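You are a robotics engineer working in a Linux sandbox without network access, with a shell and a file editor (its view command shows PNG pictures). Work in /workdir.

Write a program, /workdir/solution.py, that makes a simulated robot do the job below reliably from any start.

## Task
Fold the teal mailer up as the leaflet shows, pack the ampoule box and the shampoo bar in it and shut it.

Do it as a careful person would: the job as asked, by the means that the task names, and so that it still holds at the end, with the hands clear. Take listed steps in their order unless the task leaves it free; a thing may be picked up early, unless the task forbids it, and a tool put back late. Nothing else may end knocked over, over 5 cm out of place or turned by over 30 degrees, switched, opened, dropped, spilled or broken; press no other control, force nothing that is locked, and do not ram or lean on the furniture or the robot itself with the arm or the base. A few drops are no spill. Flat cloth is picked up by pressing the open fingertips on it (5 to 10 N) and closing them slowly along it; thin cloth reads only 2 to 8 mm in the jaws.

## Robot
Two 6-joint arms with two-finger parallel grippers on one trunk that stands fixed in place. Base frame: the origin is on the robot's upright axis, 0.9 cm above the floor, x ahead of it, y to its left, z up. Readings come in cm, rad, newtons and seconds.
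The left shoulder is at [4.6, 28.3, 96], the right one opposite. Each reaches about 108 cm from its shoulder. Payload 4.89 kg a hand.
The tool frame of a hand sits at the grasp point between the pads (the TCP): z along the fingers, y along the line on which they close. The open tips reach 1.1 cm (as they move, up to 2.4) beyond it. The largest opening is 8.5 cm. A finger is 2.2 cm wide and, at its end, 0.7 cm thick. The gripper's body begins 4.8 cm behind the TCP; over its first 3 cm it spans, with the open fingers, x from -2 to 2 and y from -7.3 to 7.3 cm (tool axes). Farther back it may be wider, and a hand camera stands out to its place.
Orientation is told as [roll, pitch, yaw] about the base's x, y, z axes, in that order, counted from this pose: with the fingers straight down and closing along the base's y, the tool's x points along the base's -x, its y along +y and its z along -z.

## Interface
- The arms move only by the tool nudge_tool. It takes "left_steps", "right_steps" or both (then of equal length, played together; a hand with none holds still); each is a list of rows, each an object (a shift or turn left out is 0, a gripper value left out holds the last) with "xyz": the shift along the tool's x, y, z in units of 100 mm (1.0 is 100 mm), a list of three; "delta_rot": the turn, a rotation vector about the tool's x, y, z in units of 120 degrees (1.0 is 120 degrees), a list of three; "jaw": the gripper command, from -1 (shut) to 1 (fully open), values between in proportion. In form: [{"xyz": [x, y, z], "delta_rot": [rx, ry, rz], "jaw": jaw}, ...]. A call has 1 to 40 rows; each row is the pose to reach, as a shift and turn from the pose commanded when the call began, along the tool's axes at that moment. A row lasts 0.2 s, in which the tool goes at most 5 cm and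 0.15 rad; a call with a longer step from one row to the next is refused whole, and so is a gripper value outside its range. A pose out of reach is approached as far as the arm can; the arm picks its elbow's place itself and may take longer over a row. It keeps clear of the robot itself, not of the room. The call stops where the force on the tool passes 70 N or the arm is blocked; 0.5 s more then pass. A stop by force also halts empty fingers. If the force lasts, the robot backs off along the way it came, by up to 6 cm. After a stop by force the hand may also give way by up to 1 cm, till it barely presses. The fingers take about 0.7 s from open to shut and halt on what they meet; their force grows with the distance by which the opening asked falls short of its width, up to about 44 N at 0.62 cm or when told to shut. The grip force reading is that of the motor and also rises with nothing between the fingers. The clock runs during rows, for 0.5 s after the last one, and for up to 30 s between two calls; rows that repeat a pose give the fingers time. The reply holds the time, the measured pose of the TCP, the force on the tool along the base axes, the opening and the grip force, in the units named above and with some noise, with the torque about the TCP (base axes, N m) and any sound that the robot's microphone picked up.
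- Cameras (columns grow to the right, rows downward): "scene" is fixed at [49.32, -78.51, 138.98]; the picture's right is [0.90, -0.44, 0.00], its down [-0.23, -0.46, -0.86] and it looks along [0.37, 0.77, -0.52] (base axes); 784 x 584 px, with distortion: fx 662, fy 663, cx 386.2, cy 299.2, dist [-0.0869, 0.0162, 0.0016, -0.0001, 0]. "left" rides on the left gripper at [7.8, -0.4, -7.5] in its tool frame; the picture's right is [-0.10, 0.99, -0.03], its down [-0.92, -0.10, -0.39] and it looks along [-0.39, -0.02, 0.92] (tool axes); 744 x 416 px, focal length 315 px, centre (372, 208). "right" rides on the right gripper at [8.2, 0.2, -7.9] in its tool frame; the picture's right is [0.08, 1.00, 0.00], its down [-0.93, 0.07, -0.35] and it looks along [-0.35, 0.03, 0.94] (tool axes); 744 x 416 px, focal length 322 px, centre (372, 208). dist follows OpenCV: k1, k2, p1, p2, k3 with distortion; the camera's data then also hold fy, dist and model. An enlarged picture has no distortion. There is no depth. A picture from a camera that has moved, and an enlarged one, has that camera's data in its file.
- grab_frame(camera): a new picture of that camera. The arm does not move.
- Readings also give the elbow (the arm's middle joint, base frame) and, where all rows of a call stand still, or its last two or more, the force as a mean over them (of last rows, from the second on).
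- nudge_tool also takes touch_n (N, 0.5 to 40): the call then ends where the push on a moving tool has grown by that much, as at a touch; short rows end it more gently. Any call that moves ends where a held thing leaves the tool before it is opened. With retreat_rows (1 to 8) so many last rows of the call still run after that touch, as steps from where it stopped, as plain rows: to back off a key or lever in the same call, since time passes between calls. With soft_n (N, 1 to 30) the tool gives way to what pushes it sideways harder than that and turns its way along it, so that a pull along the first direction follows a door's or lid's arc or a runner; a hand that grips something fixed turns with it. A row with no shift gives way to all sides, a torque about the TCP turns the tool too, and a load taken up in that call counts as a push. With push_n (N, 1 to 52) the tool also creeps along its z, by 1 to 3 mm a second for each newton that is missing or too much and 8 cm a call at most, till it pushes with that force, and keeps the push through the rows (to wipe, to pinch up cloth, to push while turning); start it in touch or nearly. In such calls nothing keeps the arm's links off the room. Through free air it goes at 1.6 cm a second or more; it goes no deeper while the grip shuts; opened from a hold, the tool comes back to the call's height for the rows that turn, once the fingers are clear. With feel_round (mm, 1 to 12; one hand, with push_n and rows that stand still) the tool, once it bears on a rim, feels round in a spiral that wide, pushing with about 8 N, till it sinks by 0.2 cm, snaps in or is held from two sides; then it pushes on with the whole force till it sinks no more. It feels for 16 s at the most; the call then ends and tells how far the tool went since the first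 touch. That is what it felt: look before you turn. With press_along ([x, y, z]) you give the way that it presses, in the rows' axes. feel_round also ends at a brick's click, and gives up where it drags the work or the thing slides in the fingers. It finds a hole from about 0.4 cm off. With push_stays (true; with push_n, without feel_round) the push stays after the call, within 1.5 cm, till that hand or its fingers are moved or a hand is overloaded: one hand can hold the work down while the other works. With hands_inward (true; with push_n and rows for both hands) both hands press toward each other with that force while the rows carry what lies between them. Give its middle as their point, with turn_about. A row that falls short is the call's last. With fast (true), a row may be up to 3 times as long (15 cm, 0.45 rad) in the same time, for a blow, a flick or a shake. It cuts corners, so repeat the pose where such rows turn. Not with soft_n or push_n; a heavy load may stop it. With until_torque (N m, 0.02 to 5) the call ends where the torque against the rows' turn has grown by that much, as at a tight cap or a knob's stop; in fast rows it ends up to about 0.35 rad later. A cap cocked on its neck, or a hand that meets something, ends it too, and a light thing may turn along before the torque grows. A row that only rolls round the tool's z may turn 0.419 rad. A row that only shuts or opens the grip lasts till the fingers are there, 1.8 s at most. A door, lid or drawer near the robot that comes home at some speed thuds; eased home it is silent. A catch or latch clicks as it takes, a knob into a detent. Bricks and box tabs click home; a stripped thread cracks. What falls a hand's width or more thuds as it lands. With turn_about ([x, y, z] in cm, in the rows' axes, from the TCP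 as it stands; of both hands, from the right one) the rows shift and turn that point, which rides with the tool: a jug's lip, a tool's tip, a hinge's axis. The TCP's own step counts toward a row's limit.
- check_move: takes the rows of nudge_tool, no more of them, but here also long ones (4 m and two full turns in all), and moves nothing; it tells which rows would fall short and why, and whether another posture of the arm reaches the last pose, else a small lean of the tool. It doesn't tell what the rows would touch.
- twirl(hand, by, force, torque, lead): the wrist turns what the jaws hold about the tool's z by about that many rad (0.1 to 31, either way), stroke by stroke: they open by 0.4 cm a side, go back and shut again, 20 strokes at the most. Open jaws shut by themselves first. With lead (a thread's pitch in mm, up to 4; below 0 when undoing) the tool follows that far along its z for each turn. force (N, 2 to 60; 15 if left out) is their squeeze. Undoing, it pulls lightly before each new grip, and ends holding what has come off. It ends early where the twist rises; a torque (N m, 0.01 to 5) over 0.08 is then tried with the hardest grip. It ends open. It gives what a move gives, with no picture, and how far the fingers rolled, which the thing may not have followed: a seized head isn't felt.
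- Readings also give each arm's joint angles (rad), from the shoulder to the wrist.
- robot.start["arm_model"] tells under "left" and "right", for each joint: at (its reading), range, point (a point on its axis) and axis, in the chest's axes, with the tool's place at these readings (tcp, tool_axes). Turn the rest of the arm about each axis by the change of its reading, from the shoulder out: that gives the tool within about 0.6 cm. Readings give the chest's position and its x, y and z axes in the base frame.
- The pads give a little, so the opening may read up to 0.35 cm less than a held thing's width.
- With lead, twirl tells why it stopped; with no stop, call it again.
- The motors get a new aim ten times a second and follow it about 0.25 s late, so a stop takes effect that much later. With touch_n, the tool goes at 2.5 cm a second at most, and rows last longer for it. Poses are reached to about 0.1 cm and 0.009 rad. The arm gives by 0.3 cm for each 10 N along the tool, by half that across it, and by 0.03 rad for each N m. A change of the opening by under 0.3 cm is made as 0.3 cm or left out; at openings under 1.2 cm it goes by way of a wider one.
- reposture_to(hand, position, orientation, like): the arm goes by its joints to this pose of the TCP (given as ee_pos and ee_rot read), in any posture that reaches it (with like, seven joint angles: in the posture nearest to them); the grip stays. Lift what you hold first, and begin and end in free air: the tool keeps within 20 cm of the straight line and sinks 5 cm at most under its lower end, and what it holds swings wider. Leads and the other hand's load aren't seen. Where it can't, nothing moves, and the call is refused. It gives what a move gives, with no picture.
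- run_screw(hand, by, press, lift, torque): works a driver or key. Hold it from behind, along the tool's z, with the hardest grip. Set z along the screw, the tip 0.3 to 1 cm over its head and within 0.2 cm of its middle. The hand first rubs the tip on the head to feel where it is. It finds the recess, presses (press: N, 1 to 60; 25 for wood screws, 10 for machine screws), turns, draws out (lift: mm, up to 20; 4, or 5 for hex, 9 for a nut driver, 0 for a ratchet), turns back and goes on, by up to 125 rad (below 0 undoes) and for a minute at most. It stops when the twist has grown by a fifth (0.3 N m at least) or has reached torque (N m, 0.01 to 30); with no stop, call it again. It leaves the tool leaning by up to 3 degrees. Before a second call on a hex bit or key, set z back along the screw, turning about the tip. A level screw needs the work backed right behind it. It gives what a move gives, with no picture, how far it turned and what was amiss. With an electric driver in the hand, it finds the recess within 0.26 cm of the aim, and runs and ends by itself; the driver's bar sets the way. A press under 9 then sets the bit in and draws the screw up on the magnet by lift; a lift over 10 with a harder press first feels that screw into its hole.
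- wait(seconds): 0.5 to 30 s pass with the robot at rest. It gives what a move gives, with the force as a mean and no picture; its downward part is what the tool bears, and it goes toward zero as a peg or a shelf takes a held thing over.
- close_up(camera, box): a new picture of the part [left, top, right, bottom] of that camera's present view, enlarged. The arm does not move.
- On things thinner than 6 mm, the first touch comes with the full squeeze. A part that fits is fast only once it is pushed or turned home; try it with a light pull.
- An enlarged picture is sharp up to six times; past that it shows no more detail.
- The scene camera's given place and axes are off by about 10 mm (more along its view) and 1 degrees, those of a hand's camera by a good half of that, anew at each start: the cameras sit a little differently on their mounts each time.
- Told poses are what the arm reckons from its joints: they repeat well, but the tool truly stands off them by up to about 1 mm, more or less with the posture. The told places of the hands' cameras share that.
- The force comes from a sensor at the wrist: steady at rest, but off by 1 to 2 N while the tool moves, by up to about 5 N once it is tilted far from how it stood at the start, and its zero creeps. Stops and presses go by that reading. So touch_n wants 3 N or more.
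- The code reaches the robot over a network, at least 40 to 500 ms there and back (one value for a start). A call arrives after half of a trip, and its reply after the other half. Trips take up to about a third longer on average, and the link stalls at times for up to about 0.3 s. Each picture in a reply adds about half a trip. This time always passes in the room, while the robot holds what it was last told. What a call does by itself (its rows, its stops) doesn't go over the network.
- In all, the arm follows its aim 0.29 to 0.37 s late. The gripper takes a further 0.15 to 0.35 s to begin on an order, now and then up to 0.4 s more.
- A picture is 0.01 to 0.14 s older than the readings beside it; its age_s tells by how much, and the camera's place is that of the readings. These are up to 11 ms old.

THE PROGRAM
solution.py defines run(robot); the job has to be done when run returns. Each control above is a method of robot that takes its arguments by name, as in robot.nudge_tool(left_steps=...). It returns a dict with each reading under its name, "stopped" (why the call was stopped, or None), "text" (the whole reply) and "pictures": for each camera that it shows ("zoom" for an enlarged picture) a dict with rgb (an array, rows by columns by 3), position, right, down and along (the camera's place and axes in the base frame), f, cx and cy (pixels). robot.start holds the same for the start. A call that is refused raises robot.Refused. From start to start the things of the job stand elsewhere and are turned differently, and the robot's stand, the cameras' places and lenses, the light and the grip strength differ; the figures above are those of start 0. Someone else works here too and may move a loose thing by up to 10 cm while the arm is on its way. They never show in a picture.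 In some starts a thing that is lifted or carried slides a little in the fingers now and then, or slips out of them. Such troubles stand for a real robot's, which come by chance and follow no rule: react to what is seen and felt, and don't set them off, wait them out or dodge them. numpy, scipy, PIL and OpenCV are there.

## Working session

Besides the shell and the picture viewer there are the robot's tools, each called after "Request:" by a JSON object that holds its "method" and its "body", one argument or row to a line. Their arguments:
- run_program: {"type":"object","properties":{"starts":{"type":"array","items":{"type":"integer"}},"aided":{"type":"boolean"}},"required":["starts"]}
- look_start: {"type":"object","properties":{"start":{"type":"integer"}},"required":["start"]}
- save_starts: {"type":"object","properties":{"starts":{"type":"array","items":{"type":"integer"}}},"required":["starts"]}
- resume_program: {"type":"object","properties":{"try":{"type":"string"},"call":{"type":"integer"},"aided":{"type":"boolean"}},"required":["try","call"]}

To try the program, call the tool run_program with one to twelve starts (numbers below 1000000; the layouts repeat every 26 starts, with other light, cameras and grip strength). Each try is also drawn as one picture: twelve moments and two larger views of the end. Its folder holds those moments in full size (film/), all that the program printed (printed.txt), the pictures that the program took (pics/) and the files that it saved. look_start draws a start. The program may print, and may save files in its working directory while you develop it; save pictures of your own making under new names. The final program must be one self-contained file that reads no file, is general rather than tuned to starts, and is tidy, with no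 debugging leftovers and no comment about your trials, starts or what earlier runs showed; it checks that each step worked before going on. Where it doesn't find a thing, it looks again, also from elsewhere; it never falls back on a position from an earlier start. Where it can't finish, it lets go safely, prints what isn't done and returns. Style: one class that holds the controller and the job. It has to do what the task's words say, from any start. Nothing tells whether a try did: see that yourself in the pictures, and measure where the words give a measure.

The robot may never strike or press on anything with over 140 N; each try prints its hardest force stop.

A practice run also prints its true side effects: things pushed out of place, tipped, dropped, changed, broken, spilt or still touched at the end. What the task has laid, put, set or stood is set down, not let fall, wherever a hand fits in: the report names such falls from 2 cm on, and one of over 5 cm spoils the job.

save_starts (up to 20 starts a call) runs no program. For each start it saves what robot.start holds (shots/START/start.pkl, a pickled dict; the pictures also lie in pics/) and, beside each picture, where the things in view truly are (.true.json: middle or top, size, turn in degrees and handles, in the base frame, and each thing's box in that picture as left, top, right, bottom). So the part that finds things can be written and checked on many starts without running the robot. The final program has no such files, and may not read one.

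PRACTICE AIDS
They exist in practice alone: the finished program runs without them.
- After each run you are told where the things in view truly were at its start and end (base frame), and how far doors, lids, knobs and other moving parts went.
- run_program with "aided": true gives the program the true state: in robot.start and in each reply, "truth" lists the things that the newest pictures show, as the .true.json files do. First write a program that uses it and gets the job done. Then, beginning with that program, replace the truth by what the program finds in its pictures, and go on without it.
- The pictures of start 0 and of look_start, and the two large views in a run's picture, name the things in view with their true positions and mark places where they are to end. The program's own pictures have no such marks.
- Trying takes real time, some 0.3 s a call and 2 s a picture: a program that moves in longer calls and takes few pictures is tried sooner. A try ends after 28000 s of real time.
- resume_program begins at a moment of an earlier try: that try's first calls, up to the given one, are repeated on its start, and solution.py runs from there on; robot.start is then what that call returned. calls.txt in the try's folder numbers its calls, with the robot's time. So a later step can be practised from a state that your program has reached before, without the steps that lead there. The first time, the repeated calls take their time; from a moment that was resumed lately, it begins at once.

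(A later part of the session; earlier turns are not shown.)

Request:
{"method": "run_program", "body": {
  "starts": [38,37,46,47,48,49,50,35,42],
  "aided": true
}}

```text
start 38: the program ran to its end; ended at 1628 s after 940 calls; force stops 0; side effects: none; picture: runs/051_start38/film.png
truly, at the start (base frame, cm): teal mailer middle [65.0, 41.5, 77.8], turned -38.0 degrees; ampoule box middle [89.8, -1.4, 79.4], turned 17.0 degrees; teal mailer inside top [65.2, 41.8, 77.9], turned -38.0 degrees; shampoo bar middle [76.3, 0.9, 79.5], turned -85.0 degrees; teal mailer left outer wall middle [54.4, 49.7, 77.8], turned to 0.0 degrees (shut 90.0, open 0.0); teal mailer left wall top middle [51.2, 52.1, 77.8], turned to -0.0 degrees (shut 90.0, open 0.0); teal mailer left back ear middle [61.1, 55.9, 77.8], turned to 0.0 degrees (shut 90.0, open 0.0); teal mailer left inner wall middle [48.1, 54.5, 77.8], turned to -0.0 degrees (shut 90.0, open 0.0); teal mailer left front ear middle [50.1, 41.6, 77.8], turned to -0.0 degrees (shut 90.0, open 0.0); teal mailer back wall middle [70.6, 48.8, 77.8], turned to -0.0 degrees (shut 90.0, open 0.0); teal mailer front wall middle [59.4, 34.3, 77.8], turned to 0.0 degrees (shut 90.0, open 0.0); teal mailer left lid wing middle [67.1, 62.8, 77.8], turned to 0.0 degrees (shut 90.0, open 0.0); teal mailer lid middle [76.1, 55.9, 77.8], turned to 0.0 degrees (shut 90.0, open 0.0); kit board middle [82.0, 3.9, 78.0], turned -85.0 degrees; teal mailer right back ear middle [79.8, 41.4, 77.8], turned to 0.1 degrees (shut 90.0, open 0.0); teal mailer right outer wall middle [75.6, 33.3, 77.8], turned to 0.0 degrees (shut 90.0, open 0.0)
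truly, at the end (base frame, cm): teal mailer middle [64.8, 20.6, 77.8], turned -78.0 degrees; ampoule box middle [65.2, 17.9, 78.9], turned 100.0 degrees; teal mailer right wall top middle [66.8, 11.5, 85.1], turned to 93.2 degrees (shut 90.0, open 0.0); teal mailer right lid wing middle [66.3, 12.3, 86.3], turned to 92.4 degrees (shut 90.0, open 0.0); teal mailer right outer wall middle [66.9, 11.1, 81.5], turned to 89.6 degrees (shut 90.0, open 0.0); teal mailer left wall top middle [62.8, 29.8, 85.1], turned to 93.3 degrees (shut 90.0, open 0.0); teal mailer left lid wing middle [62.7, 28.9, 86.3], turned to 90.2 degrees (shut 90.0, open 0.0); teal mailer right front ear middle [63.8, 10.8, 81.3], turned to 89.5 degrees (shut 90.0, open 0.0); teal mailer right inner wall middle [66.7, 11.8, 81.5], turned to 86.3 degrees (shut 90.0, open 0.0); teal mailer left outer wall middle [62.7, 30.1, 81.5], turned to 89.6 degrees (shut 90.0, open 0.0); teal mailer left front ear middle [59.9, 29.2, 81.3], turned to 89.5 degrees (shut 90.0, open 0.0); teal mailer left inner wall middle [62.9, 29.4, 81.5], turned to 86.2 degrees (shut 90.0, open 0.0); teal mailer tuck flap middle [59.5, 19.5, 89.7], turned to 76.4 degrees (shut 90.0, open 0.0); kit board middle [82.0, 3.9, 78.0], turned -85.0 degrees; teal mailer lid middle [66.1, 20.9, 88.4], turned to 52.1 degrees (shut 90.0, open 0.0); teal mailer front wall middle [59.5, 19.5, 81.4], turned to 90.7 degrees (shut 90.0, open 0.0)
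truly, parts that move: teal mailer left outer wall turns from 90 (shut) to 0 (open) degrees: 0 at the start, -0.1 to 90.4 on the way, 89.6 at the end; teal mailer left wall top turns from 90 (shut) to 0 (open) degrees: -0 at the start, -0 to 99.3 on the way, 93.3 at the end; teal mailer left back ear turns from 90 (shut) to 0 (open) degrees: 0 at the start, -18.3 to 156.4 on the way, 89.5 at the end; teal mailer left inner wall turns from 90 (shut) to 0 (open) degrees: -0 at the start, -0 to 109.5 on the way, 86.2 at the end; teal mailer left front ear turns from 90 (shut) to 0 (open) degrees: -0 at the start, -27.9 to 156.1 on the way, 89.5 at the end; teal mailer back wall turns from 90 (shut) to 0 (open) degrees: -0 at the start, -0 to 144.5 on the way, 89.7 at the end; teal mailer front wall turns from 90 (shut) to 0 (open) degrees: 0 at the start, 0 to 146.9 on the way, 90.7 at the end; teal mailer left lid wing turns from 90 (shut) to 0 (open) degrees: 0 at the start, 0 to 159.9 on the way, 90.2 at the end
Trying to crease the tuck flap: the card isn't between the fingers
Trying to crease the tuck flap: the card isn't between the fingers
Trying to pack the shampoo bar: the right hand was stopped on its way
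Trying to shut the lid: the lid is caught on its way down
Trying to shut the lid: the lid is caught on its way down
Trying to shut the lid: the lid is caught on its way down
Trying to shut the lid: the lid is caught on its way down
Trying to shut the lid: the lid is caught on its way down
Trying to shut the lid: the lid is caught on its way down
Not done: shut the lid

start 37: the program ran to its end; ended at 999 s after 510 calls; force stops 0; side effects: none; picture: runs/051_start37/film.png
truly, at the start (base frame, cm): teal mailer middle [73.1, 8.4, 78.9], turned -75.0 degrees; ampoule box middle [88.5, -35.1, 80.2], turned -61.0 degrees; teal mailer inside top [73.4, 8.5, 79.0], turned -75.0 degrees; shampoo bar middle [77.8, -37.5, 80.7], turned -38.0 degrees; teal mailer left front ear middle [62.0, 17.6, 78.9], turned to -0.0 degrees (shut 90.0, open 0.0); teal mailer front wall middle [65.0, 6.2, 78.9], turned to -0.0 degrees (shut 90.0, open 0.0); teal mailer left outer wall middle [69.7, 20.9, 78.9], turned to -0.0 degrees (shut 90.0, open 0.0); teal mailer left wall top middle [68.8, 24.3, 78.9], turned to 0.0 degrees (shut 90.0, open 0.0); kit board middle [79.4, -29.1, 79.1], turned -57.0 degrees; teal mailer left inner wall middle [67.9, 27.7, 78.9], turned to 0.0 degrees (shut 90.0, open 0.0); rubber stamp middle [91.6, -48.0, 82.6], turned -93.0 degrees; teal mailer left back ear middle [78.0, 21.8, 78.9], turned to 0.0 degrees (shut 90.0, open 0.0); teal mailer right front ear middle [68.1, -5.1, 78.9], turned to -0.0 degrees (shut 90.0, open 0.0); block of goods-in forms middle [87.7, -62.5, 79.2], turned -108.0 degrees; teal mailer back wall middle [81.2, 10.6, 78.9], turned to -0.0 degrees (shut 90.0, open 0.0); teal mailer right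 outer wall middle [76.4, -4.2, 78.9], turned to -0.0 degrees (shut 90.0, open 0.0)
truly, at the end (base frame, cm): teal mailer middle [71.4, 7.4, 78.9], turned -90.0 degrees; ampoule box middle [71.6, 5.1, 80.0], turned 88.0 degrees; teal mailer inside top [71.8, 7.4, 79.0], turned -90.0 degrees; shampoo bar middle [71.8, 3.7, 82.1], turned 89.0 degrees; teal mailer right wall top middle [71.5, -2.1, 85.3], turned to 93.5 degrees (shut 90.0, open 0.0); teal mailer left wall top middle [71.3, 16.8, 85.3], turned to 93.4 degrees (shut 90.0, open 0.0); teal mailer right outer wall middle [71.5, -2.4, 82.1], turned to 89.6 degrees (shut 90.0, open 0.0); teal mailer left outer wall middle [71.3, 17.1, 82.1], turned to 89.6 degrees (shut 90.0, open 0.0); teal mailer right lid wing middle [71.6, -1.3, 82.7], turned to 90.7 degrees (shut 90.0, open 0.0); teal mailer right inner wall middle [71.5, -1.7, 82.1], turned to 85.9 degrees (shut 90.0, open 0.0); teal mailer left front ear middle [68.4, 16.8, 82.0], turned to 89.5 degrees (shut 90.0, open 0.0); teal mailer left inner wall middle [71.3, 16.4, 82.1], turned to 85.9 degrees (shut 90.0, open 0.0); teal mailer left lid wing middle [71.5, 15.9, 82.7], turned to 92.5 degrees (shut 90.0, open 0.0); kit board middle [79.4, -29.1, 79.1], turned -57.0 degrees; teal mailer lid middle [71.4, 7.4, 85.1], turned to 91.2 degrees (shut 90.0, open 0.0); teal mailer front wall middle [66.2, 7.3, 82.0], turned to 89.2 degrees (shut 90.0, open 0.0)
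truly, parts that move: teal mailer left front ear turns from 90 (shut) to 0 (open) degrees: -0 at the start, -21.8 to 154 on the way, 89.5 at the end; teal mailer front wall turns from 90 (shut) to 0 (open) degrees: -0 at the start, -0 to 144.3 on the way, 89.2 at the end; teal mailer left outer wall turns from 90 (shut) to 0 (open) degrees: -0 at the start, -0.1 to 90.4 on the way, 89.6 at the end; teal mailer left wall top turns from 90 (shut) to 0 (open) degrees: 0 at the start, 0 to 99 on the way, 93.4 at the end; teal mailer left inner wall turns from 90 (shut) to 0 (open) degrees: 0 at the start, 0 to 111.1 on the way, 85.9 at the end; teal mailer left back ear turns from 90 (shut) to 0 (open) degrees: 0 at the start, -18 to 156.6 on the way, 89.5 at the end; teal mailer right front ear turns from 90 (shut) to 0 (open) degrees: -0 at the start, -21.8 to 156.2 on the way, 89.5 at the end; teal mailer back wall turns from 90 (shut) to 0 (open) degrees: -0 at the start, -0 to 144.7 on the way, 91.1 at the end
The mailer is folded, packed and shut.

start 46: the program ran to its end; ended at 1172 s after 541 calls; force stops 0; side effects: none; picture: runs/051_start46/film.png
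truly, at the start (base frame, cm): teal mailer middle [71.4, 25.6, 78.4], turned -61.0 degrees; ampoule box middle [90.1, -2.7, 80.1], turned 75.0 degrees; teal mailer inside top [71.7, 25.8, 78.6], turned -61.0 degrees; shampoo bar middle [74.3, -8.4, 80.1], turned 56.0 degrees; teal mailer left inner wall middle [61.2, 44.4, 78.4], turned to -0.0 degrees (shut 90.0, open 0.0); teal mailer left wall top middle [63.0, 41.0, 78.4], turned to -0.0 degrees (shut 90.0, open 0.0); teal mailer left outer wall middle [64.9, 37.5, 78.4], turned to 0.0 degrees (shut 90.0, open 0.0); teal mailer left back ear middle [73.3, 40.2, 78.4], turned to -0.0 degrees (shut 90.0, open 0.0); teal mailer left front ear middle [58.1, 31.9, 78.4], turned to 0.0 degrees (shut 90.0, open 0.0); teal mailer left lid wing middle [81.2, 44.1, 78.4], turned to 0.0 degrees (shut 90.0, open 0.0); kit board middle [83.1, -7.9, 78.7], turned -88.0 degrees; teal mailer back wall middle [79.2, 29.9, 78.4], turned to -0.0 degrees (shut 90.0, open 0.0); teal mailer front wall middle [63.7, 21.4, 78.4], turned to 0.0 degrees (shut 90.0, open 0.0); teal mailer lid middle [86.7, 34.0, 78.4], turned to -0.0 degrees (shut 90.0, open 0.0); teal mailer right front ear middle [69.5, 11.0, 78.4], turned to -0.0 degrees (shut 90.0, open 0.0); rubber stamp middle [98.2, -18.9, 82.2], turned -95.0 degrees
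truly, at the end (base frame, cm): teal mailer middle [66.7, 20.7, 78.4], turned -77.0 degrees; ampoule box middle [67.1, 18.6, 79.6], turned 104.0 degrees; teal mailer inside top [67.0, 20.8, 78.6], turned -77.0 degrees; shampoo bar middle [67.2, 17.9, 81.7], turned -76.0 degrees; teal mailer right wall top middle [68.9, 11.4, 85.6], turned to 92.8 degrees (shut 90.0, open 0.0); teal mailer left wall top middle [64.5, 30.1, 85.6], turned to 92.7 degrees (shut 90.0, open 0.0); teal mailer right outer wall middle [68.9, 11.0, 82.1], turned to 89.6 degrees (shut 90.0, open 0.0); teal mailer right front ear middle [66.0, 10.7, 81.9], turned to 89.5 degrees (shut 90.0, open 0.0); teal mailer left outer wall middle [64.4, 30.4, 82.1], turned to 89.6 degrees (shut 90.0, open 0.0); teal mailer left front ear middle [61.6, 29.4, 81.9], turned to 89.5 degrees (shut 90.0, open 0.0); teal mailer right lid wing middle [68.8, 12.3, 82.8], turned to 93.0 degrees (shut 90.0, open 0.0); teal mailer right inner wall middle [68.8, 11.7, 82.1], turned to 86.6 degrees (shut 90.0, open 0.0); teal mailer left inner wall middle [64.6, 29.7, 82.1], turned to 86.7 degrees (shut 90.0, open 0.0); teal mailer left lid wing middle [64.9, 29.0, 82.8], turned to 96.0 degrees (shut 90.0, open 0.0); kit board middle [83.1, -8.1, 78.7], turned -88.0 degrees; teal mailer lid middle [66.7, 20.7, 85.5], turned to 91.0 degrees (shut 90.0, open 0.0)
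truly, parts that move: teal mailer left inner wall turns from 90 (shut) to 0 (open) degrees: -0 at the start, -0 to 107.9 on the way, 86.7 at the end; teal mailer left wall top turns from 90 (shut) to 0 (open) degrees: -0 at the start, -0 to 97.7 on the way, 92.7 at the end; teal mailer left outer wall turns from 90 (shut) to 0 (open) degrees: 0 at the start, -0.1 to 90.5 on the way, 89.6 at the end; teal mailer left back ear turns from 90 (shut) to 0 (open) degrees: -0 at the start, -17.7 to 156.4 on the way, 89.5 at the end; teal mailer left front ear turns from 90 (shut) to 0 (open) degrees: 0 at the start, -20.4 to 155.8 on the way, 89.5 at the end; teal mailer left lid wing turns from 90 (shut) to 0 (open) degrees: 0 at the start, 0 to 166.1 on the way, 96 at the end; teal mailer back wall turns from 90 (shut) to 0 (open) degrees: -0 at the start, -0 to 144.1 on the way, 91 at the end; teal mailer front wall turns from 90 (shut) to 0 (open) degrees: 0 at the start, 0 to 143.9 on the way, 89.3 at the end
The mailer is folded, packed and shut.

start 47: the program ran to its end; ended at 1030 s after 595 calls; force stops 0; side effects: none; picture: runs/051_start47/film.png
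truly, at the start (base frame, cm): teal mailer middle [76.1, 18.6, 77.2], turned -105.0 degrees; ampoule box middle [86.3, -22.1, 78.9], turned 158.0 degrees; teal mailer inside top [76.5, 18.5, 77.3], turned -105.0 degrees; shampoo bar middle [75.9, -15.5, 78.9], turned 173.0 degrees; teal mailer front wall middle [67.2, 21.0, 77.2], turned to -0.0 degrees (shut 90.0, open 0.0); teal mailer right front ear middle [64.2, 9.8, 77.2], turned to -0.0 degrees (shut 90.0, open 0.0); teal mailer left front ear middle [70.3, 32.2, 77.2], turned to 0.6 degrees (shut 90.0, open 0.0)
truly, at the end (base frame, cm): teal mailer middle [70.6, 14.9, 77.2], turned -92.0 degrees; ampoule box middle [70.7, 12.3, 78.4], turned -94.0 degrees; teal mailer inside top [71.1, 14.9, 77.3], turned -92.0 degrees; shampoo bar middle [71.0, 11.5, 80.6], turned -95.0 degrees; teal mailer right wall top middle [70.3, 5.7, 84.6], turned to 93.1 degrees (shut 90.0, open 0.0); teal mailer left wall top middle [71.0, 24.0, 84.6], turned to 92.9 degrees (shut 90.0, open 0.0); teal mailer right outer wall middle [70.3, 5.4, 80.9], turned to 89.7 degrees (shut 90.0, open 0.0); teal mailer right lid wing middle [70.4, 6.6, 81.8], turned to 92.1 degrees (shut 90.0, open 0.0); teal mailer right inner wall middle [70.3, 6.1, 80.9], turned to 86.4 degrees (shut 90.0, open 0.0); teal mailer left outer wall middle [71.0, 24.4, 80.9], turned to 89.7 degrees (shut 90.0, open 0.0); teal mailer left lid wing middle [71.0, 23.1, 81.8], turned to 93.6 degrees (shut 90.0, open 0.0); teal mailer left inner wall middle [71.0, 23.7, 80.9], turned to 86.5 degrees (shut 90.0, open 0.0); teal mailer left front ear middle [67.9, 24.2, 80.8], turned to 89.5 degrees (shut 90.0, open 0.0); kit board middle [75.0, -20.7, 77.4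], turned -132.0 degrees; teal mailer lid middle [70.7, 14.9, 84.6], turned to 89.4 degrees (shut 90.0, open 0.0); teal mailer tuck flap middle [65.4, 15.1, 81.2], turned to 90.3 degrees (shut 90.0, open 0.0)
truly, parts that move: teal mailer front wall turns from 90 (shut) to 0 (open) degrees: -0 at the start, -0 to 146.2 on the way, 89.3 at the end; teal mailer right front ear turns from 90 (shut) to 0 (open) degrees: -0 at the start, -26.7 to 155.8 on the way, 89.5 at the end; teal mailer left front ear turns from 90 (shut) to 0 (open) degrees: 0.6 at the start, -26.7 to 157 on the way, 89.5 at the end; teal mailer right inner wall turns from 90 (shut) to 0 (open) degrees: -0 at the start, -0 to 113.2 on the way, 86.4 at the end; teal mailer right wall top turns from 90 (shut) to 0 (open) degrees: -0.1 at the start, -0.1 to 94.1 on the way, 93.1 at the end; teal mailer right outer wall turns from 90 (shut) to 0 (open) degrees: 0.1 at the start, -0.1 to 90.6 on the way, 89.7 at the end; teal mailer back wall turns from 90 (shut) to 0 (open) degrees: -0 at the start, -0 to 145.1 on the way, 91 at the end; teal mailer left back ear turns from 90 (shut) to 0 (open) degrees: 0.4 at the start, -18.8 to 156.2 on the way, 89.5 at the end
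Trying to pack the shampoo bar: the right hand was stopped on its way
The mailer is folded, packed and shut.

start 48: the program ran to its end; ended at 1309 s after 640 calls; force stops 0; side effects: none; picture: runs/051_start48/film.png
truly, at the start (base frame, cm): teal mailer middle [72.7, 38.3, 77.9], turned -76.0 degrees; ampoule box middle [90.5, 3.7, 79.5], turned 13.0 degrees; teal mailer inside top [73.1, 38.4, 78.1], turned -76.0 degrees; shampoo bar middle [72.5, 7.4, 79.6], turned 32.0 degrees; teal mailer left front ear middle [60.8, 47.4, 77.9], turned to -0.0 degrees (shut 90.0, open 0.0); teal mailer front wall middle [63.5, 36.0, 77.9], turned to 0.0 degrees (shut 90.0, open 0.0); teal mailer left outer wall middle [69.6, 50.8, 77.9], turned to -0.0 degrees (shut 90.0, open 0.0); teal mailer left wall top middle [68.7, 54.6, 77.9], turned to 0.0 degrees (shut 90.0, open 0.0); teal mailer left inner wall middle [67.8, 58.3, 77.9], turned to 0.0 degrees (shut 90.0, open 0.0); teal mailer right front ear middle [66.4, 24.7, 77.9], turned to -0.0 degrees (shut 90.0, open 0.0); kit board middle [82.4, 5.4, 78.2], turned -64.0 degrees; teal mailer right inner wall middle [77.6, 18.2, 77.9], turned to 0.0 degrees (shut 90.0, open 0.0)
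truly, at the end (base frame, cm): teal mailer middle [67.1, 23.4, 77.9], turned -76.0 degrees; ampoule box middle [67.5, 22.3, 79.0], turned 104.0 degrees; teal mailer inside top [67.6, 23.5, 78.1], turned -76.0 degrees; shampoo bar middle [67.6, 21.6, 81.0], turned 104.0 degrees; teal mailer right wall top middle [69.3, 14.6, 85.0], turned to 92.7 degrees (shut 90.0, open 0.0); teal mailer left wall top middle [65.0, 32.2, 85.0], turned to 93.6 degrees (shut 90.0, open 0.0); teal mailer right outer wall middle [69.4, 14.3, 81.5], turned to 89.6 degrees (shut 90.0, open 0.0); teal mailer right lid wing middle [69.2, 15.5, 82.2], turned to 90.2 degrees (shut 90.0, open 0.0); teal mailer right inner wall middle [69.2, 15.0, 81.5], turned to 86.8 degrees (shut 90.0, open 0.0); teal mailer left outer wall middle [64.9, 32.5, 81.5], turned to 89.6 degrees (shut 90.0, open 0.0); teal mailer left front ear middle [61.7, 31.4, 81.3], turned to 89.5 degrees (shut 90.0, open 0.0); teal mailer left inner wall middle [65.1, 31.8, 81.5], turned to 85.8 degrees (shut 90.0, open 0.0); teal mailer left lid wing middle [65.4, 31.0, 82.3], turned to 100.6 degrees (shut 90.0, open 0.0); kit board middle [82.5, 5.1, 78.2], turned -66.0 degrees; teal mailer lid middle [67.2, 23.4, 84.9], turned to 90.6 degrees (shut 90.0, open 0.0); teal mailer tuck flap middle [61.6, 22.0, 81.5], turned to 89.1 degrees (shut 90.0, open 0.0)
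truly, parts that move: teal mailer left front ear turns from 90 (shut) to 0 (open) degrees: -0 at the start, -24.9 to 156.5 on the way, 89.5 at the end; teal mailer front wall turns from 90 (shut) to 0 (open) degrees: 0 at the start, 0 to 145.5 on the way, 89.3 at the end; teal mailer left outer wall turns from 90 (shut) to 0 (open) degrees: -0 at the start, -0.1 to 90.4 on the way, 89.6 at the end; teal mailer left wall top turns from 90 (shut) to 0 (open) degrees: 0 at the start, 0 to 98.4 on the way, 93.6 at the end; teal mailer left inner wall turns from 90 (shut) to 0 (open) degrees: 0 at the start, 0 to 106.2 on the way, 85.8 at the end; teal mailer right front ear turns from 90 (shut) to 0 (open) degrees: -0 at the start, -24.9 to 157.6 on the way, 89.5 at the end; teal mailer right inner wall turns from 90 (shut) to 0 (open) degrees: 0 at the start, 0 to 110.5 on the way, 86.8 at the end; teal mailer back wall turns from 90 (shut) to 0 (open) degrees: -0 at the start, -0.1 to 144.5 on the way, 91 at the end
The mailer is folded, packed and shut.

start 49: the program ran to its end; ended at 1142 s after 612 calls; force stops 0; side effects: none; picture: runs/051_start49/film.png
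truly, at the start (base frame, cm): teal mailer middle [71.1, 29.8, 79.0], turned -89.0 degrees; ampoule box middle [85.9, 4.7, 80.5], turned -147.0 degrees; teal mailer inside top [71.5, 29.8, 79.1], turned -89.0 degrees; shampoo bar middle [73.8, -8.4, 80.6], turned 109.0 degrees; teal mailer left front ear middle [61.8, 41.4, 79.0], turned to -0.0 degrees (shut 90.0, open 0.0); teal mailer front wall middle [62.0, 29.6, 79.0], turned to 0.0 degrees (shut 90.0, open 0.0); teal mailer left outer wall middle [70.8, 42.7, 79.0], turned to -0.0 degrees (shut 90.0, open 0.0); teal mailer left wall top middle [70.7, 46.3, 79.0], turned to 0.0 degrees (shut 90.0, open 0.0); teal mailer left inner wall middle [70.6, 49.9, 79.0], turned to 0.0 degrees (shut 90.0, open 0.0); teal mailer left back ear middle [79.8, 41.8, 79.0], turned to 0.0 degrees (shut 90.0, open 0.0); teal mailer right front ear middle [62.4, 17.8, 79.0], turned to -0.0 degrees (shut 90.0, open 0.0); kit board middle [78.6, -3.1, 79.2], turned -74.0 degrees; teal mailer right inner wall middle [71.6, 9.7, 79.0], turned to 0.0 degrees (shut 90.0, open 0.0); teal mailer back wall middle [80.3, 30.0, 79.0], turned to -0.0 degrees (shut 90.0, open 0.0); teal mailer right wall top middle [71.5, 13.3, 79.0], turned to 0.0 degrees (shut 90.0, open 0.0); teal mailer right outer wall middle [71.4, 16.9, 79.0], turned to -0.0 degrees (shut 90.0, open 0.0)
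truly, at the end (base frame, cm): teal mailer middle [66.4, 22.0, 79.0], turned -92.0 degrees; ampoule box middle [66.5, 19.6, 80.1], turned -92.0 degrees; teal mailer inside top [66.8, 22.0, 79.1], turned -92.0 degrees; shampoo bar middle [66.5, 18.1, 82.0], turned -92.0 degrees; teal mailer right wall top middle [66.0, 12.8, 85.6], turned to 92.4 degrees (shut 90.0, open 0.0); teal mailer left wall top middle [66.8, 31.3, 85.5], turned to 93.6 degrees (shut 90.0, open 0.0); teal mailer right outer wall middle [66.0, 12.4, 82.3], turned to 89.6 degrees (shut 90.0, open 0.0); teal mailer left outer wall middle [66.8, 31.6, 82.3], turned to 89.6 degrees (shut 90.0, open 0.0); teal mailer left front ear middle [63.4, 31.4, 82.2], turned to 89.5 degrees (shut 90.0, open 0.0); teal mailer right lid wing middle [66.2, 13.5, 83.0], turned to 89.1 degrees (shut 90.0, open 0.0); teal mailer right inner wall middle [66.0, 13.2, 82.3], turned to 86.9 degrees (shut 90.0, open 0.0); teal mailer left lid wing middle [66.9, 30.5, 83.0], turned to 89.1 degrees (shut 90.0, open 0.0); teal mailer left inner wall middle [66.7, 30.9, 82.3], turned to 85.7 degrees (shut 90.0, open 0.0); kit board middle [78.7, -3.2, 79.2], turned -73.0 degrees; teal mailer lid middle [66.4, 22.0, 85.4], turned to 90.7 degrees (shut 90.0, open 0.0); teal mailer front wall middle [60.5, 22.3, 82.2], turned to 89.3 degrees (shut 90.0, open 0.0)
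truly, parts that move: teal mailer left front ear turns from 90 (shut) to 0 (open) degrees: -0 at the start, -25.8 to 155.6 on the way, 89.5 at the end; teal mailer front wall turns from 90 (shut) to 0 (open) degrees: 0 at the start, 0 to 145.7 on the way, 89.3 at the end; teal mailer left outer wall turns from 90 (shut) to 0 (open) degrees: -0 at the start, -0.1 to 90.4 on the way, 89.6 at the end; teal mailer left wall top turns from 90 (shut) to 0 (open) degrees: 0 at the start, 0 to 99.1 on the way, 93.6 at the end; teal mailer left inner wall turns from 90 (shut) to 0 (open) degrees: 0 at the start, 0 to 107.2 on the way, 85.7 at the end; teal mailer left back ear turns from 90 (shut) to 0 (open) degrees: 0 at the start, -18.3 to 157.8 on the way, 89.5 at the end; teal mailer right front ear turns from 90 (shut) to 0 (open) degrees: -0 at the start, -25.8 to 156.9 on the way, 89.5 at the end; teal mailer right inner wall turns from 90 (shut) to 0 (open) degrees: 0 at the start, 0 to 136.1 on the way, 86.9 at the end
The mailer is folded, packed and shut.

start 50: the program ran to its end; ended at 1170 s after 592 calls; force stops 0; side effects: none; picture: runs/051_start50/film.png
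truly, at the start (base frame, cm): teal mailer middle [74.4, 23.7, 78.4], turned -85.0 degrees; ampoule box middle [84.7, -16.7, 80.0], turned 127.0 degrees; teal mailer inside top [74.8, 23.7, 78.5], turned -85.0 degrees; shampoo bar middle [69.4, -7.2, 80.0], turned 71.0 degrees; teal mailer left front ear middle [64.3, 34.3, 78.4], turned to -0.0 degrees (shut 90.0, open 0.0); teal mailer front wall middle [65.3, 22.8, 78.4], turned to 0.0 degrees (shut 90.0, open 0.0); teal mailer left outer wall middle [73.2, 36.5, 78.4], turned to -0.0 degrees (shut 90.0, open 0.0); teal mailer left wall top middle [72.8, 40.4, 78.4], turned to 0.0 degrees (shut 90.0, open 0.0); teal mailer left inner wall middle [72.5, 44.2, 78.4], turned to 0.0 degrees (shut 90.0, open 0.0); teal mailer right front ear middle [66.5, 11.4, 78.4], turned to -0.0 degrees (shut 90.0, open 0.0); teal mailer left back ear middle [82.3, 36.0, 78.4], turned to 0.0 degrees (shut 90.0, open 0.0); teal mailer back wall middle [83.6, 24.6, 78.4], turned to -0.0 degrees (shut 90.0, open 0.0); teal mailer right outer wall middle [75.6, 10.9, 78.4], turned to -0.0 degrees (shut 90.0, open 0.0); teal mailer right wall top middle [76.0, 7.0, 78.4], turned to 0.0 degrees (shut 90.0, open 0.0); teal mailer right back ear middle [84.5, 13.1, 78.4], turned to 0.0 degrees (shut 90.0, open 0.0); teal mailer left lid wing middle [91.5, 36.2, 78.4], turned to 0.0 degrees (shut 90.0, open 0.0)
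truly, at the end (base frame, cm): teal mailer middle [72.4, 14.4, 78.4], turned -96.0 degrees; ampoule box middle [72.4, 13.2, 79.5], turned -98.0 degrees; teal mailer inside top [72.8, 14.3, 78.5], turned -96.0 degrees; shampoo bar middle [72.2, 12.3, 81.7], turned -96.0 degrees; teal mailer right wall top middle [71.3, 5.4, 85.5], turned to 93.6 degrees (shut 90.0, open 0.0); teal mailer left wall top middle [73.4, 23.3, 85.5], turned to 93.5 degrees (shut 90.0, open 0.0); teal mailer right outer wall middle [71.3, 5.1, 82.0], turned to 89.6 degrees (shut 90.0, open 0.0); teal mailer right lid wing middle [71.6, 6.2, 82.6], turned to 89.4 degrees (shut 90.0, open 0.0); teal mailer right inner wall middle [71.4, 5.8, 81.9], turned to 85.8 degrees (shut 90.0, open 0.0); teal mailer left outer wall middle [73.4, 23.6, 82.0], turned to 89.6 degrees (shut 90.0, open 0.0); teal mailer left front ear middle [70.2, 23.6, 81.8], turned to 89.5 degrees (shut 90.0, open 0.0); teal mailer left lid wing middle [73.4, 22.4, 82.6], turned to 90.5 degrees (shut 90.0, open 0.0); teal mailer left inner wall middle [73.3, 22.9, 82.0], turned to 85.9 degrees (shut 90.0, open 0.0); kit board middle [78.7, -13.5, 78.6], turned -70.0 degrees; teal mailer lid middle [72.4, 14.3, 85.3], turned to 91.3 degrees (shut 90.0, open 0.0); teal mailer front wall middle [66.7, 15.0, 81.9], turned to 89.3 degrees (shut 90.0, open 0.0)
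truly, parts that move: teal mailer left front ear turns from 90 (shut) to 0 (open) degrees: -0 at the start, -23.7 to 153.2 on the way, 89.5 at the end; teal mailer front wall turns from 90 (shut) to 0 (open) degrees: 0 at the start, 0 to 145.1 on the way, 89.3 at the end; teal mailer left outer wall turns from 90 (shut) to 0 (open) degrees: -0 at the start, -0.1 to 90.4 on the way, 89.6 at the end; teal mailer left wall top turns from 90 (shut) to 0 (open) degrees: 0 at the start, 0 to 99.2 on the way, 93.5 at the end; teal mailer left inner wall turns from 90 (shut) to 0 (open) degrees: 0 at the start, 0 to 107.9 on the way, 85.9 at the end; teal mailer right front ear turns from 90 (shut) to 0 (open) degrees: -0 at the start, -23.7 to 158.1 on the way, 89.5 at the end; teal mailer left back ear turns from 90 (shut) to 0 (open) degrees: 0 at the start, -18.3 to 157.8 on the way, 89.5 at the end; teal mailer back wall turns from 90 (shut) to 0 (open) degrees: -0 at the start, -0 to 144.8 on the way, 91 at the end
The mailer is folded, packed and shut.

start 35: the program ran to its end; ended at 1093 s after 559 calls; force stops 0; side effects: none; picture: runs/051_start35/film.png
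truly, at the start (base frame, cm): teal mailer middle [78.2, 18.3, 77.6], turned -91.0 degrees; ampoule box middle [87.9, -25.1, 79.2], turned -103.0 degrees; teal mailer inside top [78.6, 18.3, 77.7], turned -91.0 degrees; shampoo bar middle [80.7, -14.3, 79.2], turned 146.0 degrees; teal mailer front wall middle [69.1, 18.4, 77.6], turned to 0.0 degrees (shut 90.0, open 0.0); teal mailer left front ear middle [69.4, 29.0, 77.6], turned to -0.0 degrees (shut 90.0, open 0.0); teal mailer right front ear middle [69.1, 7.8, 77.6], turned to -0.0 degrees (shut 90.0, open 0.0); kit board middle [81.7, -20.6, 77.8], turned -87.0 degrees; teal mailer left outer wall middle [78.4, 30.5, 77.6], turned to -0.0 degrees (shut 90.0, open 0.0); teal mailer left wall top middle [78.5, 34.5, 77.6], turned to 0.0 degrees (shut 90.0, open 0.0); teal mailer right outer wall middle [78.1, 6.0, 77.6], turned to -0.0 degrees (shut 90.0, open 0.0); teal mailer left inner wall middle [78.5, 38.5, 77.6], turned to 0.0 degrees (shut 90.0, open 0.0); teal mailer right inner wall middle [78.0, -1.9, 77.6], turned to 0.0 degrees (shut 90.0, open 0.0); teal mailer back wall middle [87.4, 18.1, 77.6], turned to -0.0 degrees (shut 90.0, open 0.0); teal mailer right wall top middle [78.0, 2.0, 77.6], turned to 0.0 degrees (shut 90.0, open 0.0); teal mailer left back ear middle [87.4, 28.8, 77.6], turned to 0.0 degrees (shut 90.0, open 0.0)
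truly, at the end (base frame, cm): teal mailer middle [73.3, 18.6, 77.6], turned -101.0 degrees; ampoule box middle [72.9, 16.7, 78.8], turned 78.0 degrees; teal mailer inside top [73.7, 18.5, 77.7], turned -101.0 degrees; shampoo bar middle [72.9, 15.8, 80.9], turned 79.0 degrees; teal mailer right wall top middle [71.7, 10.5, 84.9], turned to 93.4 degrees (shut 90.0, open 0.0); teal mailer left wall top middle [74.9, 26.7, 84.9], turned to 93.3 degrees (shut 90.0, open 0.0); teal mailer right outer wall middle [71.6, 10.2, 81.3], turned to 89.7 degrees (shut 90.0, open 0.0); teal mailer right front ear middle [68.7, 11.1, 81.1], turned to 89.5 degrees (shut 90.0, open 0.0); teal mailer right lid wing middle [71.9, 11.2, 82.1], turned to 88.9 degrees (shut 90.0, open 0.0); teal mailer right inner wall middle [71.7, 10.9, 81.3], turned to 86.3 degrees (shut 90.0, open 0.0); teal mailer left outer wall middle [74.9, 27.0, 81.3], turned to 89.6 degrees (shut 90.0, open 0.0); teal mailer left front ear middle [71.9, 27.3, 81.1], turned to 89.5 degrees (shut 90.0, open 0.0); teal mailer left lid wing middle [74.8, 25.7, 82.1], turned to 93.5 degrees (shut 90.0, open 0.0); teal mailer left inner wall middle [74.8, 26.3, 81.3], turned to 86.1 degrees (shut 90.0, open 0.0); teal mailer left back ear middle [77.8, 26.1, 81.1], turned to 89.5 degrees (shut 90.0, open 0.0); teal mailer lid middle [73.3, 18.6, 84.8], turned to 90.2 degrees (shut 90.0, open 0.0)
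truly, parts that move: teal mailer front wall turns from 90 (shut) to 0 (open) degrees: 0 at the start, 0 to 146.8 on the way, 89.3 at the end; teal mailer left front ear turns from 90 (shut) to 0 (open) degrees: -0 at the start, -27.9 to 156.7 on the way, 89.5 at the end; teal mailer right front ear turns from 90 (shut) to 0 (open) degrees: -0 at the start, -27.9 to 156.7 on the way, 89.5 at the end; teal mailer left outer wall turns from 90 (shut) to 0 (open) degrees: -0 at the start, -0.1 to 90.4 on the way, 89.6 at the end; teal mailer left wall top turns from 90 (shut) to 0 (open) degrees: 0 at the start, 0 to 99 on the way, 93.3 at the end; teal mailer right outer wall turns from 90 (shut) to 0 (open) degrees: -0 at the start, -0.1 to 90.5 on the way, 89.7 at the end; teal mailer left inner wall turns from 90 (shut) to 0 (open) degrees: 0 at the start, 0 to 108.1 on the way, 86.1 at the end; teal mailer right inner wall turns from 90 (shut) to 0 (open) degrees: 0 at the start, 0 to 111.1 on the way, 86.3 at the end
The mailer is folded, packed and shut.

start 42: the program ran to its end; ended at 1055 s after 558 calls; force stops 0; side effects: none; picture: runs/051_start42/film.png
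truly, at the start (base frame, cm): teal mailer middle [75.7, 0.5, 77.7], turned -65.0 degrees; ampoule box middle [83.1, -44.7, 79.3], turned 160.0 degrees; teal mailer inside top [76.1, 0.7, 77.8], turned -65.0 degrees; shampoo bar middle [70.0, -34.4, 79.3], turned -175.0 degrees; teal mailer left front ear middle [62.2, 7.5, 77.7], turned to -0.0 degrees (shut 90.0, open 0.0); teal mailer left inner wall middle [66.7, 19.5, 77.7], turned to 0.0 degrees (shut 90.0, open 0.0); teal mailer left wall top middle [68.4, 16.1, 77.7], turned to -0.0 degrees (shut 90.0, open 0.0); teal mailer left outer wall middle [70.0, 12.6, 77.7], turned to -0.0 degrees (shut 90.0, open 0.0); teal mailer front wall middle [67.2, -3.5, 77.7], turned to 0.0 degrees (shut 90.0, open 0.0); teal mailer left back ear middle [78.9, 15.5, 77.7], turned to 0.0 degrees (shut 90.0, open 0.0); kit board middle [78.5, -37.1, 77.9], turned -105.0 degrees; teal mailer back wall middle [84.3, 4.6, 77.7], turned to -0.0 degrees (shut 90.0, open 0.0); teal mailer left lid wing middle [87.7, 18.8, 77.7], turned to 0.0 degrees (shut 90.0, open 0.0); teal mailer right front ear middle [72.6, -14.4, 77.7], turned to -0.0 degrees (shut 90.0, open 0.0)
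truly, at the end (base frame, cm): teal mailer middle [76.2, 3.0, 77.7], turned -55.0 degrees; ampoule box middle [76.4, 3.2, 78.8], turned -56.0 degrees; teal mailer inside top [76.6, 3.3, 77.8], turned -55.0 degrees; shampoo bar middle [76.5, 3.0, 80.9], turned 125.0 degrees; teal mailer left wall top middle [70.8, 10.8, 84.7], turned to 93.2 degrees (shut 90.0, open 0.0); teal mailer right wall top middle [81.7, -4.8, 84.7], turned to 92.6 degrees (shut 90.0, open 0.0); teal mailer right outer wall middle [81.9, -5.1, 81.2], turned to 89.6 degrees (shut 90.0, open 0.0); teal mailer left outer wall middle [70.6, 11.1, 81.2], turned to 89.6 degrees (shut 90.0, open 0.0); teal mailer left front ear middle [68.1, 8.9, 81.0], turned to 89.5 degrees (shut 90.0, open 0.0); teal mailer left lid wing middle [71.4, 10.3, 81.8], turned to 89.2 degrees (shut 90.0, open 0.0); teal mailer right lid wing middle [81.3, -4.0, 81.8], turned to 90.3 degrees (shut 90.0, open 0.0); teal mailer right inner wall middle [81.5, -4.5, 81.2], turned to 86.8 degrees (shut 90.0, open 0.0); teal mailer left inner wall middle [71.0, 10.5, 81.2], turned to 86.2 degrees (shut 90.0, open 0.0); teal mailer lid middle [76.3, 3.0, 84.4], turned to 91.1 degrees (shut 90.0, open 0.0); kit board middle [78.5, -37.1, 77.9], turned -105.0 degrees; teal mailer front wall middle [71.3, -0.4, 81.1], turned to 89.3 degrees (shut 90.0, open 0.0)
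truly, parts that move: teal mailer left front ear turns from 90 (shut) to 0 (open) degrees: -0 at the start, -23.8 to 155 on the way, 89.5 at the end; teal mailer left inner wall turns from 90 (shut) to 0 (open) degrees: 0 at the start, 0 to 107.3 on the way, 86.2 at the end; teal mailer left wall top turns from 90 (shut) to 0 (open) degrees: -0 at the start, -0 to 99 on the way, 93.2 at the end; teal mailer left outer wall turns from 90 (shut) to 0 (open) degrees: -0 at the start, -0.1 to 90.4 on the way, 89.6 at the end; teal mailer front wall turns from 90 (shut) to 0 (open) degrees: 0 at the start, 0 to 145.2 on the way, 89.3 at the end; teal mailer left back ear turns from 90 (shut) to 0 (open) degrees: 0 at the start, -17.7 to 157.4 on the way, 89.5 at the end; teal mailer back wall turns from 90 (shut) to 0 (open) degrees: -0 at the start, -0 to 144.6 on the way, 91.1 at the end; teal mailer left lid wing turns from 90 (shut) to 0 (open) degrees: 0 at the start, 0 to 152.2 on the way, 89.2 at the end
The mailer is folded, packed and shut.
```

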